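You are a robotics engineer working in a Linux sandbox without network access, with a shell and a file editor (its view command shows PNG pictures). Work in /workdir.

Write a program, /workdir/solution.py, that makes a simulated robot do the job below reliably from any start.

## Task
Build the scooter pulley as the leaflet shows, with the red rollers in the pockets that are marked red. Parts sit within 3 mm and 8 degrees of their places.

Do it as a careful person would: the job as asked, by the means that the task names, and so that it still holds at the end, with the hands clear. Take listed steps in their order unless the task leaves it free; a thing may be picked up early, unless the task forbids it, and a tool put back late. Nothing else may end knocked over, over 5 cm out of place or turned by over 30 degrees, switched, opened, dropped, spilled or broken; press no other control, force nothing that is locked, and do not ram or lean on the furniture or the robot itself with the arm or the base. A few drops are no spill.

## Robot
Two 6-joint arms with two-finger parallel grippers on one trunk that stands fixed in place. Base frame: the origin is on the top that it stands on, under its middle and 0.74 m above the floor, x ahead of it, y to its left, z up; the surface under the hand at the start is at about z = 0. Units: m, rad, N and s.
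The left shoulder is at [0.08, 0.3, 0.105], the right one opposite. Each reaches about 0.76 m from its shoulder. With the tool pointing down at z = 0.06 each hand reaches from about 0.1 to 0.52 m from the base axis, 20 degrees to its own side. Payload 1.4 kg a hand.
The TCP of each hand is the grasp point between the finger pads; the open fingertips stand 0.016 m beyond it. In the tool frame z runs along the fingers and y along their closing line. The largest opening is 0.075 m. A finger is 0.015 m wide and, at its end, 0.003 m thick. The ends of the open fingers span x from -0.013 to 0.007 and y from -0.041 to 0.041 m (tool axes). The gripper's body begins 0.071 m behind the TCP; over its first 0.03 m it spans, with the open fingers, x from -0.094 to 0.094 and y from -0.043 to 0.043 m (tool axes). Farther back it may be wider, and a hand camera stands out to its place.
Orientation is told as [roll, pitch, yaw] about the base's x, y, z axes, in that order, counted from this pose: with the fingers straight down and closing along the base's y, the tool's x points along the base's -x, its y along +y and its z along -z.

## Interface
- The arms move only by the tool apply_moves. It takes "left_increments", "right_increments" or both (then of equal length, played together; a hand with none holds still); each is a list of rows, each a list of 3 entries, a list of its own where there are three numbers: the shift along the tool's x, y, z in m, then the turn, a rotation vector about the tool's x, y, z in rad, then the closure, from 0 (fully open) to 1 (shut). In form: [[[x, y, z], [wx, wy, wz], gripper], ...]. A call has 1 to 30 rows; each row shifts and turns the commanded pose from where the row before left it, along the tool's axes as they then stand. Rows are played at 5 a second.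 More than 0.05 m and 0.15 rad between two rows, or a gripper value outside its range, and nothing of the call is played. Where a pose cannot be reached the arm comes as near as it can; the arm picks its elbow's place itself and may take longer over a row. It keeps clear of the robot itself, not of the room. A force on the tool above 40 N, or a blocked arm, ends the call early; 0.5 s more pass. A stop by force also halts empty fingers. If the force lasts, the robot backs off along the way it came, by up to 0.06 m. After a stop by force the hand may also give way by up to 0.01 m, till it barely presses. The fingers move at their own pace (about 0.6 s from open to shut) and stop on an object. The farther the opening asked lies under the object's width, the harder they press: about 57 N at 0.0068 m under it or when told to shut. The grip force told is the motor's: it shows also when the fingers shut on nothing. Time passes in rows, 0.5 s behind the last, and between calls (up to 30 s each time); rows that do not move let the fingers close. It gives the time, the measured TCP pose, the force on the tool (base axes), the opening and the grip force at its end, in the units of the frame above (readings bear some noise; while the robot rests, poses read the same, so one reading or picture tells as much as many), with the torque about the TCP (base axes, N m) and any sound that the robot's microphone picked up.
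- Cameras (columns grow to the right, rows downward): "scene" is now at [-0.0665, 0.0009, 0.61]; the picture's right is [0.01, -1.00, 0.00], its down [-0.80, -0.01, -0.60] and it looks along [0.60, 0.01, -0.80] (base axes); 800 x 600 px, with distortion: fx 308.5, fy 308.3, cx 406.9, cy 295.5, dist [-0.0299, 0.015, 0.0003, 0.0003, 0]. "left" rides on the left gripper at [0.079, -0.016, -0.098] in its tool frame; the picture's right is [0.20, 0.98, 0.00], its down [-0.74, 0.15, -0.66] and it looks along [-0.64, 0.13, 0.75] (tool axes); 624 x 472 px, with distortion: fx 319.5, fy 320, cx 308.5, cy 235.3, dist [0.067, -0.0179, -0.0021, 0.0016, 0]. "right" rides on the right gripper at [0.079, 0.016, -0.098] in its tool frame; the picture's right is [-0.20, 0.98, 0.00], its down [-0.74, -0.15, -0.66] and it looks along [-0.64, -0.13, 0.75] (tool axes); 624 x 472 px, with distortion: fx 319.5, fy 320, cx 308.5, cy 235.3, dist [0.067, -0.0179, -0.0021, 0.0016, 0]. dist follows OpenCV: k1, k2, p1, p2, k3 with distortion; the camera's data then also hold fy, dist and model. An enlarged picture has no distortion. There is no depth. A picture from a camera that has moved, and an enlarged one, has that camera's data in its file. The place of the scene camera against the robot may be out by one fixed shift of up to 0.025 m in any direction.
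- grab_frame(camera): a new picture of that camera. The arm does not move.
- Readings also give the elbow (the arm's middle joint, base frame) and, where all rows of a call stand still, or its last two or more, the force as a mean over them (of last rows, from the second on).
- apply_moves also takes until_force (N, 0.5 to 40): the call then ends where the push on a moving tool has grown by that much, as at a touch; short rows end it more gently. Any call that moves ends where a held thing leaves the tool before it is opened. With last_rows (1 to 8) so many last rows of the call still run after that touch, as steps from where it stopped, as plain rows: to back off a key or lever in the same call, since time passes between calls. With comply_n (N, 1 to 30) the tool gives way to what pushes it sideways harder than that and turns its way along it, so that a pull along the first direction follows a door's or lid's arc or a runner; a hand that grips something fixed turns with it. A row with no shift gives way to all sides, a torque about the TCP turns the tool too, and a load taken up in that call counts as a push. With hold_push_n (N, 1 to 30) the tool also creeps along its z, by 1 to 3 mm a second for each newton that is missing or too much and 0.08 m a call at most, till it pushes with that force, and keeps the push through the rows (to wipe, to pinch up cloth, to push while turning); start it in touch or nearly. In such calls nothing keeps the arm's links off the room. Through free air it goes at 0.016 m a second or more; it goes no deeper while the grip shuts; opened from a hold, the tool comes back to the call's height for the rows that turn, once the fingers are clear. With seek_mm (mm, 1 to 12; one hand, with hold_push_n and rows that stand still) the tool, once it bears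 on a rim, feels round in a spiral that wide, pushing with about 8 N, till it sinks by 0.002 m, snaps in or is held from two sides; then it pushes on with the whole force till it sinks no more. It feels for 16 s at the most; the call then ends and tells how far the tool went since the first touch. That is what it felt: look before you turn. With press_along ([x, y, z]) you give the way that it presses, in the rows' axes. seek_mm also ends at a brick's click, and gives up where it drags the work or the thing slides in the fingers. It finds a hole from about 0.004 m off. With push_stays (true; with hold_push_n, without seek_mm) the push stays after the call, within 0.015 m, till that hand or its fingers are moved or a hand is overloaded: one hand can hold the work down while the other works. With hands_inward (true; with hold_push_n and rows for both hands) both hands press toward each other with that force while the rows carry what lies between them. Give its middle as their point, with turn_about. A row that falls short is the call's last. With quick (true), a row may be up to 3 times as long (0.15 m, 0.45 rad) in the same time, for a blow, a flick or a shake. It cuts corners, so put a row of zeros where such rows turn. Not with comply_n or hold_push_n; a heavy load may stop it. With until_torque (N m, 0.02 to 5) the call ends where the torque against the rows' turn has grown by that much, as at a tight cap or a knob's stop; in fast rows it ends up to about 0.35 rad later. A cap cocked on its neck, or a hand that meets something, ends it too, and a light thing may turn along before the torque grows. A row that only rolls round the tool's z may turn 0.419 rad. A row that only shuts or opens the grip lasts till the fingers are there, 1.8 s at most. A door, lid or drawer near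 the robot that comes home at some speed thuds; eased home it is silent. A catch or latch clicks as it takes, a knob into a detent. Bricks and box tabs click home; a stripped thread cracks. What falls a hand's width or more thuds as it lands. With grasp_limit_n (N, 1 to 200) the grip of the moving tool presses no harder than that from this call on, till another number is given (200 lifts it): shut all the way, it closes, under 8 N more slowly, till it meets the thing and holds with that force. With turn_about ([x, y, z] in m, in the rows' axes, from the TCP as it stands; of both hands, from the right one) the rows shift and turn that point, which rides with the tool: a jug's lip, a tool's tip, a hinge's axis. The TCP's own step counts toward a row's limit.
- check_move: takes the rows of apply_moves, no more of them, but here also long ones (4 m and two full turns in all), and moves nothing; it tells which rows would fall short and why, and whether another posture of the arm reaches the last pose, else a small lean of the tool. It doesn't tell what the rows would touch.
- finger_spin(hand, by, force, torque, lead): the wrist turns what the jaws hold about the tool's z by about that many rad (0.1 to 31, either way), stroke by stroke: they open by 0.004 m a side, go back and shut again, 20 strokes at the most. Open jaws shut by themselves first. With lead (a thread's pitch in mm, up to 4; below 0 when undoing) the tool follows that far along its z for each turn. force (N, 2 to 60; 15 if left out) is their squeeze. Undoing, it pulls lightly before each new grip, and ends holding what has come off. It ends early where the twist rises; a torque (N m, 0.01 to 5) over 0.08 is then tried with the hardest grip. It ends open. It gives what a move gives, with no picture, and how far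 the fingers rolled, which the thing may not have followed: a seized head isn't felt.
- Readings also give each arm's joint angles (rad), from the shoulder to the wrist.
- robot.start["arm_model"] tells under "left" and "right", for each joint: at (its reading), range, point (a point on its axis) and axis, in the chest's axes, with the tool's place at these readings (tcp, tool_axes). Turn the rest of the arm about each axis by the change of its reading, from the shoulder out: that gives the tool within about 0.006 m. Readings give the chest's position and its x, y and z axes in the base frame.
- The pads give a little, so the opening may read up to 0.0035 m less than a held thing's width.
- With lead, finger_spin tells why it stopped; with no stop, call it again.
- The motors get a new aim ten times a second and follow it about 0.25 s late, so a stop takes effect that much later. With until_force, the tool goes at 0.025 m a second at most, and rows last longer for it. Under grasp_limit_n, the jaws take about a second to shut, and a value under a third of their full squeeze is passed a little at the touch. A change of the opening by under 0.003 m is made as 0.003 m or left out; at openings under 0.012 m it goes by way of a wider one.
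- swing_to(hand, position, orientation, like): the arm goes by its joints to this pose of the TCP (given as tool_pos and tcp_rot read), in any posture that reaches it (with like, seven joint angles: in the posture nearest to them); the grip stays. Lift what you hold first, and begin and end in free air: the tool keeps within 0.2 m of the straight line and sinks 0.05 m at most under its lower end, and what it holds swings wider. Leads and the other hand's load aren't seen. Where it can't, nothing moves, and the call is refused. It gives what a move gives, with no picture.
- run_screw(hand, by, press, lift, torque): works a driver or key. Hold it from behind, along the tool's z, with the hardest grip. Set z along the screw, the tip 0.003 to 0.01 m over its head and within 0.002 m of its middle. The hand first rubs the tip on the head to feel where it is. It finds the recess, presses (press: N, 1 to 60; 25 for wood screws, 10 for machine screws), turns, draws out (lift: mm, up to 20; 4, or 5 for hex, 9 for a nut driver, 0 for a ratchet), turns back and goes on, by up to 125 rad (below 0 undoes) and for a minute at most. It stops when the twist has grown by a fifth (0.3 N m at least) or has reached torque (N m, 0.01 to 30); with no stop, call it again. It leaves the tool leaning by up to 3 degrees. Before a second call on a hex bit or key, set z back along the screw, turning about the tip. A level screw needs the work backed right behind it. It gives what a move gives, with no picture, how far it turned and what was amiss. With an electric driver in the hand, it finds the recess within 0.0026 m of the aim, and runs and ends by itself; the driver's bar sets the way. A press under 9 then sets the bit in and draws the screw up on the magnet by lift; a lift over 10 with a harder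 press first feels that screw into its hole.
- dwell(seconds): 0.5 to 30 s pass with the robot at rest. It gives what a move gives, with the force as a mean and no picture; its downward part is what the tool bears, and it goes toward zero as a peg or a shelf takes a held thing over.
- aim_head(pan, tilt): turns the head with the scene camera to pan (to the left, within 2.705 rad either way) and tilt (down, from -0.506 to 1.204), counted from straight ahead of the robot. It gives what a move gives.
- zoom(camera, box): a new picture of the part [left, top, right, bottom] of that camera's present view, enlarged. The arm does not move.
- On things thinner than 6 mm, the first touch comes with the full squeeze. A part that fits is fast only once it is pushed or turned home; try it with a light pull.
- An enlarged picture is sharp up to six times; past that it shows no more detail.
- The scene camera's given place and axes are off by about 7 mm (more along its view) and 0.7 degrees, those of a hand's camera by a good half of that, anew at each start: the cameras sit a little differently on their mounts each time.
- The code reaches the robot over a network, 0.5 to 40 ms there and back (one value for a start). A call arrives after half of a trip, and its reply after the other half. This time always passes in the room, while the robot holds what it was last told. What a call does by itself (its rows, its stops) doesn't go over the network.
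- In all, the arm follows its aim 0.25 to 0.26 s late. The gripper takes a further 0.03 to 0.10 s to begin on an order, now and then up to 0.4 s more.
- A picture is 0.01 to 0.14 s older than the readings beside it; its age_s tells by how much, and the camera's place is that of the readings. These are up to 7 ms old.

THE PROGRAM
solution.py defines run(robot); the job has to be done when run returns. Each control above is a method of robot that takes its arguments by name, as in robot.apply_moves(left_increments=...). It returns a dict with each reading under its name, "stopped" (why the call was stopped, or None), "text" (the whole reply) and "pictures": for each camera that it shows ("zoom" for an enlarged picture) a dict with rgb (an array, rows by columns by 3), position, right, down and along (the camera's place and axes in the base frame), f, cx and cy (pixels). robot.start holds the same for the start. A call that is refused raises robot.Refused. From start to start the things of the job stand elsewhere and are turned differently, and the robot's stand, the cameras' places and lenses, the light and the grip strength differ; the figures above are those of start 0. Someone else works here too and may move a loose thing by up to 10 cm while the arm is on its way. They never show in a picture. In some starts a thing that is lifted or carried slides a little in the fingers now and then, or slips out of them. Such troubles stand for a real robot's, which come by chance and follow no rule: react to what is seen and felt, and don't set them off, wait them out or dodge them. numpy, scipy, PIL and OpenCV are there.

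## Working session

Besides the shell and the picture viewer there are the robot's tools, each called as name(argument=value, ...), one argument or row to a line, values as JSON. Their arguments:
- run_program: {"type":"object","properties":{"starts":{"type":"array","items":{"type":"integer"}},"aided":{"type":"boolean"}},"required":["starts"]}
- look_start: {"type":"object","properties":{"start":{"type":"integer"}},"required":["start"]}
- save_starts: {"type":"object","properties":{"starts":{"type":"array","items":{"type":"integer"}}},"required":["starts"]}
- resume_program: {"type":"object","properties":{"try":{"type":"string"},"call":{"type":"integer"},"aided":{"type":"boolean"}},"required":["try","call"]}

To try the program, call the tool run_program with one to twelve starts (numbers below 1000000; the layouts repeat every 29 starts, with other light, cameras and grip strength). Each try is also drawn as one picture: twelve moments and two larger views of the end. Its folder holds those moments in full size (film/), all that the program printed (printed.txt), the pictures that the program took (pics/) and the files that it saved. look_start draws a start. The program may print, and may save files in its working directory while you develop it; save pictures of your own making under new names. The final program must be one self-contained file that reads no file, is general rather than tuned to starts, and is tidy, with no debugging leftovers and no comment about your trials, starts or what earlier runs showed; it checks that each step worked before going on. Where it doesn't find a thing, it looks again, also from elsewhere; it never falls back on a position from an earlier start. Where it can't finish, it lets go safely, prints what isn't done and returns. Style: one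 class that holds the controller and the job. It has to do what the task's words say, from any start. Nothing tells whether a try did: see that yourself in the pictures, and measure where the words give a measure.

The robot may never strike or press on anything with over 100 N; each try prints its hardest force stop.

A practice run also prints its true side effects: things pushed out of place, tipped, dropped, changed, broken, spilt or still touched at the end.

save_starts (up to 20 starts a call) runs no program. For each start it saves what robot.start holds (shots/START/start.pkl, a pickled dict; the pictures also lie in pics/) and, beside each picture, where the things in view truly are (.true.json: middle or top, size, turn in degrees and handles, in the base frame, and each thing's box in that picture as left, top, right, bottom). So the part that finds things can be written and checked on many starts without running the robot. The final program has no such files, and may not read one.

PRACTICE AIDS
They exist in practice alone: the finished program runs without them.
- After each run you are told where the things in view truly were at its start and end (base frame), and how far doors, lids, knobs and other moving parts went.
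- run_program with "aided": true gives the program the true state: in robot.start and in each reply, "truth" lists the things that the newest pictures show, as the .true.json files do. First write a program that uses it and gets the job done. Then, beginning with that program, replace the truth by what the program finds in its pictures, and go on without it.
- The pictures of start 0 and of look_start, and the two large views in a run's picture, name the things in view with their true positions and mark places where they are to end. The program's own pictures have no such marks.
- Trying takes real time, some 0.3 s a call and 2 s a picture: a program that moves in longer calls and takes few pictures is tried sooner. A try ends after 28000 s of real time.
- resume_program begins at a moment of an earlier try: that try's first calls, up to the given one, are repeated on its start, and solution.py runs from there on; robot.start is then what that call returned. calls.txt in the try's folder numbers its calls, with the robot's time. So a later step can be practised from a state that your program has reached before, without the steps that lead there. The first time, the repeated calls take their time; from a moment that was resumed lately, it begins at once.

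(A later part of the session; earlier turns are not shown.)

View /tmp/m.png

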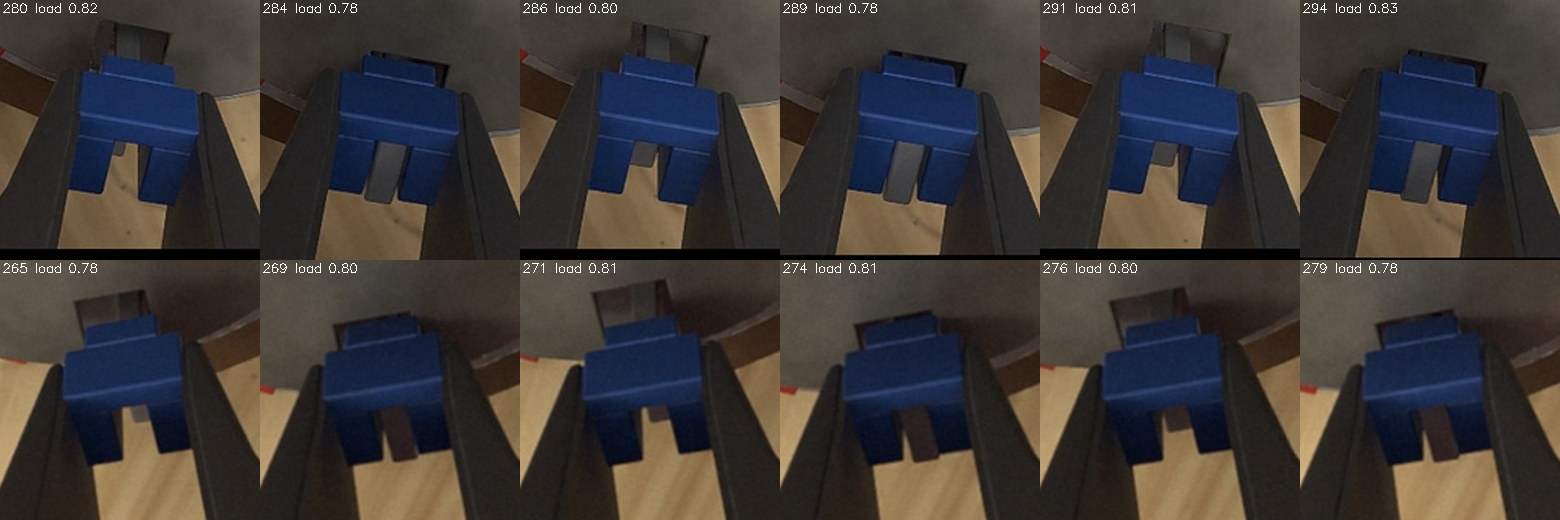

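```bash
cd /workdir && wc -l src/*.py && ls dev bak && ls | head -50
```

```text
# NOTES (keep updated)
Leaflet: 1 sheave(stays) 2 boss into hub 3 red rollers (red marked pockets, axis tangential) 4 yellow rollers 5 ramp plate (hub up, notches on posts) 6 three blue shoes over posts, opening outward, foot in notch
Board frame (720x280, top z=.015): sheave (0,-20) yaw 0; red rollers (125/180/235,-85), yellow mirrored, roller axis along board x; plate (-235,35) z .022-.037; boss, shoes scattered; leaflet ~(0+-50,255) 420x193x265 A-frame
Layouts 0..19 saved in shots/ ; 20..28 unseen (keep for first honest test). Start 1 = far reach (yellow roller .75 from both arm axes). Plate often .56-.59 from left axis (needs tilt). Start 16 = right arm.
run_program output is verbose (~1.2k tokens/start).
Dev layout: src/NN_*.py are pieces concatenated into solution.py; dev/lib.py (draw, shape_fit), dev/base.py (Dev class for experiments), dev/mont.py (montage)
Arm (canonical a1..a6): axis at (.06,+-.3), shoulder +.02, z=.105; upper (0,0,.264); fore (.245,0,.06); W=j5+(0,0,-.074); TCP=W+(-.044,0,-.1663). q_read=[s*a1,a2,0,a3+pi/2,a4+pi/2,pi/2+-a5,+-a6]; a4<=-.035 limits vertical reach (r<=.505 at z=.03, .435 at z=.12)
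A row out of reach ENDS the call (key 'left hand out of reach, ...' in reply, stopped=None) and rebases the command. Stiction ~+-2mm (up to 9mm z at far reach). joint readings/tcp_rot rounded to 0.1deg; apply_moves gives no pictures.
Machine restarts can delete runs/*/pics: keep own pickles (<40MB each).
   22 src/00_header.py
   80 src/10_geometry.py
   87 src/15_arm.py
   66 src/20_shapes.py
  107 src/25_parts.py
  212 src/30_vision.py
  193 src/40_finding.py
  201 src/50_room.py
  126 src/55_grasps.py
  504 src/60_class.py
  312 src/70_job.py
 1910 total
bak:
src_013
src_017

dev:
a10.py
a4.pkl
a4.py
a4b.py
a4c.py
a5.py
a7.py
a8.py
a9.py
base.py
base2.py
e1.py
e10.py
e2.py
e3.py
e4.py
e5.py
e6.py
e7.py
e8.py
e9.py
ed.py
fit2.py
fit_parts.py
fit_sheave.py
fit_sheave2.py
head.py
lib.py
lint.py
mk.sh
mont.py
replay.py
sheave_par.pkl
sheave_views.pkl
sim.py
stat.py
t1.py
t_survey.py
tap.py
tr.sh
__pycache__
bak
dev
pics
runs
shots
solution.py
src
start0
```

```bash
cd /workdir && cat src/00_header.py src/10_geometry.py src/15_arm.py src/20_shapes.py
```

```text
"""Builds the scooter pulley: boss, red rollers, yellow rollers, ramp plate, guide shoes.

The scene camera maps the board. A hand camera then fits edge models of the parts, of the sheave
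and of the fingers to its pictures: that calibrates the arm, guides each grasp and each insertion,
and checks the result.
"""
from types import SimpleNamespace as Record

import cv2
import numpy as np
from scipy.ndimage import gaussian_filter1d
from scipy.optimize import least_squares
from scipy.sparse.csgraph import dijkstra
from scipy.spatial import KDTree
from scipy.spatial.transform import Rotation

PIXEL_MIDDLE = 0.5
EDGE_NOISE = 2.0
BOARD_TOP = 0.015
UP = np.array([0.0, 0.0, 1.0])


# ---------------------------------------------------------------- poses

def rot(v):
    """Rotation matrix of a rotation vector."""
    return cv2.Rodrigues(np.asarray(v, float))[0]


def rotvec(R):
    return Rotation.from_matrix(R).as_rotvec()


def rx(a):
    return rot([a, 0, 0])


def ry(a):
    return rot([0, a, 0])


def rz(a):
    return rot([0, 0, a])


def pose(R=None, p=(0, 0, 0)):
    T = np.eye(4)
    if R is not None:
        T[:3, :3] = R
    T[:3, 3] = p
    return T


def inv(T):
    return pose(T[:3, :3].T, -T[:3, :3].T @ T[:3, 3])


def apply(T, points):
    return np.asarray(points, float) @ T[:3, :3].T + T[:3, 3]


def nudge(T, d):
    """T shifted by d[:3] and turned by d[3:], both in its own axes."""
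    return T @ pose(rot(d[3:]), d[:3])


def between(A, B):
    """The nudge that takes A to B."""
    D = inv(A) @ B
    return np.r_[D[:3, 3], rotvec(D[:3, :3])]


def turn_between(A, B):
    return np.arccos(np.clip(((A[..., :3, :3] * B[..., :3, :3]).sum((-1, -2)) - 1) / 2, -1, 1))


def shifted(T, d):
    """T shifted by d in the outer frame."""
    return pose(None, d) @ T


def yaw_of(T):
    return np.arctan2(T[1, 0], T[0, 0])


def wrap(angle, period=2 * np.pi):
    return (angle + period / 2) % period - period / 2


def unit(v):
    return v / np.maximum(np.linalg.norm(v, axis=-1, keepdims=True), 1e-12)


def levelled(T, z):
    return pose(rz(yaw_of(T)), [T[0, 3], T[1, 3], z])


def ball_round(middle, radius):
    """Points on a ball."""
    return middle + radius * unit(np.indices((3, 3, 3)).reshape(3, -1).T - 1.0)


# ---------------------------------------------------------------- the arm's geometry
# Six angles, zero with the upper arm upright, the forearm level and the tool pointing down:
# turn about z, three pitches about y, a lean about x and the roll about z.

SIDE = {"left": 1, "right": -1}
AXES = (2, 1, 1, 1, 0, 2)
LINKS = np.array([[0.06, 0.3, 0.105], [0.02, 0, 0], [0, 0, 0.264], [0.245, 0, 0.06], [0, 0, -0.074], [0, 0, 0]])
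TOOL = pose(np.diag([-1.0, 1.0, -1.0]), [-0.044, 0, -0.1663])
LOWEST = np.array([-2.5, -1.535, -1.535, -3.106, -1.535, -2.059])
HIGHEST = np.array([2.5, 2.059, 1.483, -0.035, 1.535, 2.059])


def axis_turns(axis, angles):
    i, j = (axis + 1) % 3, (axis + 2) % 3
    T = np.zeros(np.shape(angles) + (4, 4))
    T[..., axis, axis] = T[..., 3, 3] = 1
    T[..., i, i] = T[..., j, j] = np.cos(angles)
    T[..., j, i] = np.sin(angles)
    T[..., i, j] = -T[..., j, i]
    return T


def link_frames(hand, angles):
    """The frames of the six links and of the tool, in the base frame."""
    frames, T = [], np.eye(4)
    for k, axis in enumerate(AXES):
        step = axis_turns(axis, np.asarray(angles)[..., k])
        step[..., :3, 3] = LINKS[k] * [1, SIDE[hand], 1]
        T = T @ step
        frames.append(T)
    return frames + [T @ TOOL]


def forward(hand, angles):
    return link_frames(hand, angles)[-1]


def inverse(hand, T):
    """The angles for tool poses, and how far (rad) they stay inside the limits; below zero: out of reach."""
    W = np.asarray(T) @ inv(TOOL)
    w = W[..., :3, 3] - LINKS[0] * [1, SIDE[hand], 1]
    turn = np.arctan2(w[..., 1], w[..., 0])
    M = axis_turns(2, -turn)[..., :3, :3] @ W[..., :3, :3]
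    pitch = np.arctan2(M[..., 0, 2], M[..., 2, 2])
    lean = -np.arcsin(np.clip(M[..., 1, 2], -1, 1))
    roll = np.arctan2(M[..., 1, 0], M[..., 1, 1])
    out = np.hypot(w[..., 0], w[..., 1]) - LINKS[1, 0] - LINKS[4, 2] * np.sin(pitch)
    up = w[..., 2] - LINKS[4, 2] * np.cos(pitch)
    upper, fore = np.linalg.norm(LINKS[2:4], axis=1)
    cosine = (out ** 2 + up ** 2 - upper ** 2 - fore ** 2) / (2 * upper * fore)
    bend = np.arccos(np.clip(cosine, -1, 1))
    shoulder = np.arctan2(out, up) - np.arctan2(fore * np.sin(bend), upper + fore * np.cos(bend))
    elbow = bend - np.arctan2(LINKS[3, 0], LINKS[3, 2])
    angles = np.stack([turn, shoulder, elbow, pitch - shoulder - elbow, lean, roll], -1)
    room = np.minimum(angles - LOWEST, HIGHEST - angles).min(-1)
    return angles, np.minimum(room, 3 * (0.99 - cosine))


def jacobian(hand, angles):
    """How each joint shifts the TCP and turns the tool, in the base's axes."""
    frames = link_frames(hand, angles)
    axes = np.array([T[:3, axis] for T, axis in zip(frames, AXES)])
    arms = frames[-1][:3, 3] - np.array([T[:3, 3] for T in frames[:6]])
    return np.c_[np.cross(axes, arms), axes].T


def told_angles(state, hand):
    q = np.delete(state[hand + "_joint angles"], 2) - np.array([0, 0, 1, 1, 1, 0]) * np.pi / 2
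    return q * [-SIDE[hand], 1, 1, 1, SIDE[hand], SIDE[hand]]


def as_told(angles, hand):
    """Joint angles as the robot counts them."""
    q = angles * [-SIDE[hand], 1, 1, 1, SIDE[hand], SIDE[hand]] + np.array([0, 0, 1, 1, 1, 0]) * np.pi / 2
    return np.insert(q, 2, 0.0).tolist()


def told_pose(state, hand):
    R = Rotation.from_euler("xyz", state[hand + "_tcp_rot"]).as_matrix()
    return pose(R @ TOOL[:3, :3], state[hand + "_tool_pos"])


def upright(yaw):
    """The tool's axes when it points straight down."""
    return rz(yaw) @ TOOL[:3, :3]


# ---------------------------------------------------------------- shapes
# A shape has faces (triangles that hide things), lines (segments that show in a picture)
# and barrels (rising profiles of radius and z, of which only the silhouette shows).

def shape(faces=(), lines=(), barrels=()):
    return Record(faces=np.reshape(faces, (-1, 3, 3)), lines=np.reshape(lines, (-1, 2, 3)),
                  barrels=list(barrels))


def joined(*shapes):
    return shape(np.concatenate([s.faces for s in shapes]), np.concatenate([s.lines for s in shapes]),
                 [b for s in shapes for b in s.barrels])


def moved(T, s):
    return shape(apply(T, s.faces), apply(T, s.lines), s.barrels)


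def around(s, count):
    return joined(*[moved(pose(rz(2 * np.pi * k / count)), s) for k in range(count)])


def path(points, closed=False):
    points = np.asarray(points, float)
    lines = np.stack([points, np.roll(points, -1, 0)], 1)
    return shape(lines=lines if closed else lines[:-1])


def arc(radius, z, start=0.0, end=2 * np.pi, count=72):
    a = np.linspace(start, end, count + 1)
    return np.c_[radius * np.cos(a), radius * np.sin(a), np.full(len(a), z)]


def strip(a, b):
    """The surface between two rows of points."""
    a, b = np.asarray(a, float), np.asarray(b, float)
    return shape(np.r_[np.stack([a[:-1], a[1:], b[1:]], 1), np.stack([a[:-1], b[1:], b[:-1]], 1)])


def fan(points):
    return shape([[points[0], a, b] for a, b in zip(points[1:-1], points[2:])])


def block(x, y, z, lined=True):
    low = np.array([[x[0], y[0], z[0]], [x[1], y[0], z[0]], [x[1], y[1], z[0]], [x[0], y[1], z[0]]])
    high = low + [0, 0, z[1] - z[0]]
    solid = joined(fan(low), fan(high), strip(np.r_[low, low[:1]], np.r_[high, high[:1]]))
    if not lined:
        return solid
    return joined(solid, path(low, True), path(high, True), shape(lines=np.stack([low, high], 1)))


def turned(profile, count=24):
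    """The surface that a profile of (radius, z) sweeps about z."""
    rings = [arc(r, z, count=count) for r, z in profile]
    return joined(*[strip(a, b) for a, b in zip(rings, rings[1:])])


def circles(*rings):
    return joined(*[path(arc(r, z)) for r, z in rings])


def in_metres(s):
    return shape(s.faces / 1000, s.lines / 1000, [np.array(b) / 1000 for b in s.barrels])
```

```bash
cd /workdir && cat src/25_parts.py src/30_vision.py
```

```text
# ---------------------------------------------------------------- the things of the job (sizes in mm)

def sheave_shape(marked=()):
    """Pockets lie at multiples of 60 degrees, posts at 30, 150 and 270 degrees."""
    half, top = 7.62, 22.09
    corner = np.array([46.9, half, top])
    wedge = np.array([corner, [half * np.sqrt(3), half, top], rz(np.pi / 3) @ (corner * [1, -1, 1])])
    sector = joined(path(wedge), strip(wedge, wedge * [1, 1, 0.2]), fan(np.r_[wedge[1:2], arc(47.63, top, 0.16, 0.887, 4)]),
                    path([[28.95, -half, 10.48], [28.95, half, 10.48]]))
    post = moved(pose(rz(np.pi / 6)), block((38, 49.65), (-1.83, 1.83), (top, 43)))
    mark = path([[46.98, -6.87, 24.41], [52, -6.87, 24.41], [52, 6.87, 24.41], [46.98, 6.87, 24.41]], True)
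    rim = []
    for k in range(6):
        start, end = 0.166 * (k in marked), np.pi / 3 - 0.166 * ((k + 1) % 6 in marked)
        piece = [path(arc(r, 23.74, start, end, 12)) for r in (47.63, 51.8)] + [mark] * (k in marked)
        rim.append(moved(pose(rz(k * np.pi / 3)), joined(*piece)))
    wall = turned([(51.8, 4), (51.8, 23.74), (47.63, 23.74), (47.63, top)])
    hub = joined(turned([(16.1, 4), (16.1, 26.3), (15.44, 27.16), (12.37, 27.16), (12.37, 4)], 16),
                 circles((15.44, 27.16), (12.37, 27.16)))
    return in_metres(joined(around(sector, 6), around(post, 3), wall, hub, *rim))


def roller_shape():
    profile = [(0, -7), (8.25, -7), (9, -6.25), (9, 6.25), (8.25, 7), (0, 7)]
    core = circles(*[(radius, z) for radius in (2.1, 5.65) for z in (-7, 7)])
    return in_metres(joined(turned(profile, 16), core, shape(barrels=[profile])))


def boss_shape():
    top = [(12, 12.8), (11.05, 14), (8.03, 14), (7.45, 13.4)]
    profile = [(r, -z) for r, z in top[::-1]] + top
    return in_metres(joined(turned(profile + profile[:1], 16), circles(*profile), shape(barrels=[profile[3:5]])))


def plate_shape():
    radius, half, root = 46, 5.6, 33.6
    start = np.arcsin(half / radius)
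    low = np.r_[[[radius * np.cos(start), -half, 0], [root, -half, 0], [root, half, 0]],
                arc(radius, 0, start, 2 * np.pi / 3 - start, 24)]
    high = low + [0, 0, 3]
    coarse = np.r_[0:3, 3:28:4]
    following = [rz(2 * np.pi / 3) @ high[1]]
    third = joined(path(low), path(high), strip(low[coarse], high[coarse]),
                   fan(np.r_[[[0, 0, 3]], high[1:3], following]), fan(np.r_[high[coarse[2:]], following]))
    hub = [(13, 3), (13, 14.3), (12.1, 15), (7.3, 15), (7.3, 0)]
    return in_metres(joined(around(third, 3), turned(hub, 16), circles(hub[0], hub[2], hub[3]), shape(barrels=[hub[:2]])))


def shoe_shape():
    """The opening faces +x, and the narrower foot is at the bottom."""
    pieces = []
    for half, bottom, top in ((7.94, -2.5, 7.45), (5, -7.45, -2.5)):
        side = np.array([[-6.45, half, bottom], [6.45, half, bottom], [6.45, 2.5, bottom], [-3, 2.5, bottom]])
        low = np.r_[side, side[::-1] * [1, -1, 1]]
        high = low + [0, 0, top - bottom]
        pieces += [path(low, True), shape(lines=np.stack([low, high], 1))] + [path(high, True)] * (top > 0)
        pieces += [block(x, y, (bottom, top), lined=False) for x, y in
                   (((-6.45, -3), (-half, half)), ((-3, 6.45), (2.5, half)), ((-3, 6.45), (-half, -2.5)))]
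    return in_metres(joined(*pieces))


def fingers_shape(gap):
    """Both fingers in the tool's frame, at a gap given in metres."""
    corners = np.array([[2, -0.2, 16], [-11.2, 0.05, 15.5], [-46.7, 1.55, -26], [2.2, 1.77, -33],
                        [2, 2.84, 16], [2.1, 7.57, -11.2], [2.2, 16.4, -33]]) + [0, 500 * gap, 0]
    pieces = []
    for side in (1, -1):
        tip, heel, back, root, outer_tip, knee, outer_root = corners * [1, side, 1]
        pieces += [path([root, tip, heel, back]), path([tip, outer_tip, knee, outer_root]), fan([root, tip, heel, back]),
                   fan([root, tip, outer_tip, knee, outer_root]), fan([back, heel, outer_tip, knee, outer_root])]
    return in_metres(joined(*pieces, block((-95, 8), (-62, 62), (-110, -40), lined=False)))


BOARD_HALF = np.array([0.36, 0.14])
BOARD = path(BOARD_HALF[[0, 1, 1]] * [[-1, -1, 0], [1, -1, 0], [1, 1, 0], [-1, 1, 0]], True)
LEAFLET = in_metres(path([[-210, -96, 0], [210, -96, 0], [210, 52, 265], [-210, 52, 265]], True))


def spins(count, flips=1):
    return np.array([pose(rz(2 * np.pi * k / count) @ rx(np.pi * j)) for j in range(flips) for k in range(count)])


def rest(R, height, turns):
    """A way to lie on a level: the part's axes, the height of its origin and the yaws that look different."""
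    return Record(R=R, height=height / 1000, yaws=np.radians(turns))


ROLLER_RESTS = [rest(rx(np.pi / 2), 9, range(0, 180, 15)), rest(np.eye(3), 7, [0])]
SHOE_RESTS = [rest(R, height, range(0, 360, 15)) for R, height in (
    (np.eye(3), 7.5), (ry(np.pi / 2), 6.5), (ry(-np.pi / 2), 6.5), (rx(np.pi / 2), 8), (rx(-np.pi / 2), 8), (rx(np.pi), 7.5))]

# alike: the turns that leave the part as it is; size: the radius of a ball round it;
# enough: the quality at which a fit is believed; spans: the lines along which fingers can hold it, with its width there.
X, Y, Z = np.eye(3)
BOSS = Record(name="boss", count=1, shape=boss_shape(), colour=None, alike=spins(24, 2), size=0.018, enough=0.5,
              rests=[rest(np.eye(3), 14, [0]), rest(rx(np.pi / 2), 12, range(0, 180, 12))], spans=[(X, 24), (Z, 28)])
RED = Record(name="red roller", count=3, shape=roller_shape(), colour="red", alike=spins(36, 2), size=0.011, enough=0.3,
             rests=ROLLER_RESTS, spans=[(X, 18), (Z, 14)])
YELLOW = Record(**{**vars(RED), "name": "yellow roller", "colour": "yellow"})
PLATE = Record(name="ramp plate", count=1, shape=plate_shape(), colour=None, alike=spins(3), size=0.046, enough=0.45,
               rests=[rest(np.eye(3), height, range(0, 120, 6)) for height in (7, 0)],
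               spans=[(line, 26) for line in arc(1, 0, 0, np.pi / 4, 3)])
SHOE = Record(name="guide shoe", count=3, shape=shoe_shape(), colour="blue", alike=spins(1), size=0.012, enough=0.3,
              rests=SHOE_RESTS, spans=[(X, 13), (Y, 16), (Z, 15)])
KINDS = (BOSS, RED, YELLOW, PLATE, SHOE)


# ---------------------------------------------------------------- pictures

def view_of(picture):
    """A picture with its lens, and the camera's pose as the robot tells it."""
    axes = np.column_stack([picture["right"], picture["down"], picture["along"]])
    told = pose(Rotation.from_matrix(axes).as_matrix(), picture["position"])
    return Record(rgb=picture["rgb"], f=np.array([picture["f"], picture.get("fy", picture["f"])]),
                  centre=np.array([picture["cx"], picture["cy"]]) - PIXEL_MIDDLE,
                  dist=np.asarray(picture.get("dist", np.zeros(5)), float),
                  size=np.array(picture["rgb"].shape[1::-1]),
                  told=told, camera=told, screens=np.zeros((0, 3, 3)), slopes={})


def project(view, points):
    """Pixels of points that are given in the camera's axes."""
    points = np.asarray(points, float)
    x, y = np.moveaxis(points[..., :2] / np.maximum(points[..., 2:], 1e-3), -1, 0)
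    k1, k2, p1, p2, _ = view.dist
    r2 = np.minimum(x * x + y * y, 3.0)
    radial = 1 + k1 * r2 + k2 * r2 * r2
    u = x * radial + 2 * p1 * x * y + p2 * (r2 + 2 * x * x)
    v = y * radial + 2 * p2 * x * y + p1 * (r2 + 2 * y * y)
    return np.stack([u, v], -1) * view.f + view.centre


def rays(view, pixels):
    """Directions, in the camera's axes, of the lines of sight through pixels."""
    flat = (np.reshape(pixels, (-1, 1, 2)) - view.centre) / view.f
    flat = cv2.undistortPoints(flat, np.eye(3), view.dist)[:, 0]
    return np.c_[flat, np.ones(len(flat))]


def onto_level(view, camera, pixels, z):
    """Where the lines of sight through pixels meet the level z."""
    d = rays(view, pixels) @ camera[:3, :3].T
    return camera[:3, 3] + d * ((z - camera[2, 3]) / np.minimum(d[:, 2], -1e-3))[:, None]


def inside(view, pixels, margin=0.0):
    return np.all((pixels >= margin) & (pixels <= view.size - 1 - margin), -1)


def sample(image, pixels):
    pixels = np.asarray(pixels, np.float32)
    return cv2.remap(image, pixels[..., 0], pixels[..., 1], cv2.INTER_LINEAR, borderMode=cv2.BORDER_REPLICATE)


def slopes(view, blur):
    """How brightness and two hues change along the columns and the rows, in units of the grain."""
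    if blur not in view.slopes:
        r, g, b = np.moveaxis(np.log(view.rgb.astype(np.float32) + 25), -1, 0)
        image = cv2.GaussianBlur(np.dstack([(r + 2 * g + b) / 4, 0.8 * (r - b), 0.8 * (r + b - 2 * g)]), (0, 0), blur)
        gx, gy = (cv2.Sobel(image, cv2.CV_32F, i, 1 - i) for i in (1, 0))
        grain = np.median(np.sqrt((gx[::3, ::3] ** 2 + gy[::3, ::3] ** 2).sum(-1))) + 0.02 / blur
        view.slopes[blur] = gx / grain, gy / grain
    return view.slopes[blur]


def hidden(points, faces, slack=0.0006):
    """Which points lie behind a face; all in the camera's axes."""
    out = np.zeros(len(points), bool)
    faces = faces[(faces[:, :, 2] > 0.005).all(1)]
    if not len(faces) or not len(points):
        return out
    a, b, c = faces.transpose(1, 0, 2)
    sides = np.stack([np.cross(b, c), np.cross(c, a), np.cross(a, b)])
    volume = np.einsum("ij,ij->i", a, sides[0])
    keep = np.abs(volume) > 1e-13
    sides = (sides[:, keep] / volume[keep, None]).astype(np.float32)
    near = (points - slack * unit(points)).astype(np.float32)
    w = sides @ near.T
    return ((w.min(0) > 0) & (w.sum(0) > 1)).any(0)


def silhouette(profile, eye):
    """The lines along which a round body turns away from the eye."""
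    far, side = max(np.hypot(eye[0], eye[1]), 1e-6), np.arctan2(eye[1], eye[0])
    (r, z), (dr, dz) = profile[:-1].T, np.diff(profile, axis=0).T
    half = np.arccos(np.clip((dz * r + dr * (eye[2] - z)) / (np.maximum(dz, 1e-9) * far), -1, 1))
    lines = []
    for a in (side + half, side - half):
        for k in range(len(half)):
            if 0 < half[k] < np.pi:
                lines.append([[[q * np.cos(a[k]), q * np.sin(a[k]), h] for q, h in profile[k:k + 2]]])
            if k and half[k] != half[k - 1]:
                lines.append(path(arc(r[k], z[k], a[k - 1], a[k], 24)).lines)
    return lines


def outline(s, eye, step):
    """Points and directions along the lines of a shape, as seen from eye; in the shape's axes."""
    lines = np.concatenate([s.lines] + [line for profile in s.barrels for line in silhouette(profile, eye)])
    along = lines[:, 1] - lines[:, 0]
    length = np.linalg.norm(along, axis=1)
    ends = np.cumsum(length)
    at = np.arange(step / 2, ends[-1], step)
    i = np.searchsorted(ends, at)
    return lines[i, 1] - along[i] * ((ends[i] - at) / length[i])[:, None], along[i] / length[i, None]


def seen_outline(view, s, T, screens, step):
    """The part of the outline that shows when the shape stands at T in the camera's axes."""
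    points, along = outline(s, inv(T)[:3, 3], step)
    there = apply(T, points)
    keep = inside(view, project(view, there), 4) & (there[:, 2] > 0.02)
    keep &= np.linalg.norm(np.cross(unit(there), along @ T[:3, :3].T), axis=1) > 0.25
    keep[keep] = ~hidden(there[keep], apply(T, s.faces))
    if screens is not None:
        keep[keep] = ~hidden(there[keep], screens)
    return points[keep], along[keep]


def pixels_and_normals(view, T, points, along):
    pixels = project(view, apply(T, points))
    tangent = unit(project(view, apply(T, points + 1e-4 * along)) - pixels)
    return pixels, np.c_[tangent[:, 1], -tangent[:, 0]]


def edge_strength(view, blur, pixels, normals):
    """How much the picture looks like an edge across the normals, in units of the grain."""
    gx, gy = (sample(g, pixels) for g in slopes(view, blur))
    nx, ny = normals[..., :1, None], normals[..., 1:, None]
    across = np.linalg.norm(gx * nx + gy * ny, axis=-1)
    lengthwise = np.linalg.norm(gx * ny - gy * nx, axis=-1)
    return np.maximum(across - lengthwise, 0)


def edge_peaks(view, blur, pixels, normals, reach):
    """Offsets of the edges along each normal, and their weights."""
    offsets = np.linspace(-reach, reach, 41)
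    e = edge_strength(view, blur, pixels[:, None] + offsets[None, :, None] * normals[:, None], normals)
    left, mid, right = e[:, :-2], e[:, 1:-1], e[:, 2:]
    peak = (mid >= left) & (mid > right)
    bend = np.where(peak, 2 * mid - left - right, 1)
    at = offsets[1:-1] + np.where(peak, (right - left) / (2 * bend), 0) * (offsets[1] - offsets[0])
    return at, peak * mid ** 2 / (mid ** 2 + 4) * np.sqrt(np.minimum(mid, 25) / 4)


def fit_pose(view, s, T, prior, screens=None, spreads=(0.0012, 0.0007, 0.0004, 0.00025), step=0.0008):
    """Moves a shape from T (camera's axes) till its lines lie on the picture's edges.

    prior is the information matrix of a nudge from T. The result holds the pose, the
    information that the picture gave and the share of the outline that found an edge.
    """
    start = T
    scale = view.f[0] / T[2, 3]
    result = Record(T=T, info=np.zeros((6, 6)), share=0.0, count=0, misfit=np.inf)
    for spread in spreads:
        sigma = max(spread * scale, 0.7)
        blur = 1.0 if sigma < 2.2 else 1.6 if sigma < 5 else 3.0
        points, along = seen_outline(view, s, T, screens, step)
        if len(points) < 12:
            return result
        pixels, normals = pixels_and_normals(view, T, points, along)
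        at, weight = edge_peaks(view, blur, pixels, normals, 3.5 * sigma)
        J = np.stack([((project(view, apply(nudge(T, d), points)) - pixels) * normals).sum(1) / 1e-5
                      for d in 1e-5 * np.eye(6)], 1)
        off, d = between(start, T), np.zeros(6)
        for _ in range(8):
            gap = at - (J @ d)[:, None]
            w = weight * np.exp(-0.5 * (gap / sigma) ** 2)
            total = w.sum(1)
            trust = total / (total + 0.25)
            pull = (w * gap).sum(1) / (total + 1e-9)
            info = (J.T * trust) @ J / (EDGE_NOISE * sigma) ** 2
            d += np.linalg.solve(info + prior, J.T @ (trust * pull) / (EDGE_NOISE * sigma) ** 2 - prior @ (off + d))
        T = nudge(T, d)
    moved_by = between(start, T)
    return Record(T=T, info=info, share=float(trust.mean()), count=len(points), misfit=float(moved_by @ prior @ moved_by),
                  points=points, along=along, trust=trust, pull=pull)


def loose(shift, turn):
    """Information matrix for spreads of a shift (m) and a turn (rad); each one number or three."""
    return np.diag(1 / np.r_[np.broadcast_to(shift, 3), np.broadcast_to(turn, 3)] ** 2)


def edge_maps(view, blur):
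    """For twelve directions of the normal, how edge-like each pixel is, from 0 to 1."""
    if ("maps", blur) not in view.slopes:
        gx, gy = slopes(view, blur)
        xx, xy, yy = (gx * gx).sum(-1), (gx * gy).sum(-1), (gy * gy).sum(-1)
        turns = np.arange(12) * np.pi / 12
        across = [np.sqrt(np.abs(c * c * xx + 2 * c * s * xy + s * s * yy))
                  for c, s in zip(np.cos(turns).tolist(), np.sin(turns).tolist())]
        edges = [np.maximum(across[k] - across[k - 6], 0) for k in range(12)]
        view.slopes["maps", blur] = [np.pad((e / (e + 4))[1:-1, 1:-1], 1) for e in edges]
    return view.slopes["maps", blur]


def edge_score(view, pitch, pixels, normals):
    """Mean edge-likeness of an outline (rows) in each of many placings (columns) that lie pitch pixels apart."""
    maps = edge_maps(view, 1.0 if pitch < 1.5 else 1.6 if pitch < 3 else 3.0)
    turn = np.round(np.arctan2(normals[:, 1], normals[:, 0]) / np.pi * 12).astype(int) % 12
    return sum(sample(maps[k], pixels[turn == k]).sum(0) for k in np.unique(turn)) / len(pixels)


def slide_search(view, s, T, reach, screens=None, step=0.001, grid=0.0005):
    """Slides the outline over the picture, up to reach (m) each way: the best pose and its score."""
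    points, along = seen_outline(view, s, T, screens, step)
    if len(points) < 12:
        return T, 0.0
    scale = view.f[0] / T[2, 3]
    pixels, normals = pixels_and_normals(view, T, points, along)
    pitch = max(grid * scale, 1.0)
    line = np.arange(-reach * scale, reach * scale + pitch, pitch)
    shifts = np.stack(np.meshgrid(line, line), -1).reshape(-1, 2)
    score = edge_score(view, pitch, pixels[:, None] + shifts[None], normals)
    sight = unit(rays(view, project(view, T[:3, 3]) + shifts[np.argmax(score)])[0])
    return pose(T[:3, :3], sight * np.linalg.norm(T[:3, 3])), float(score.max())
```

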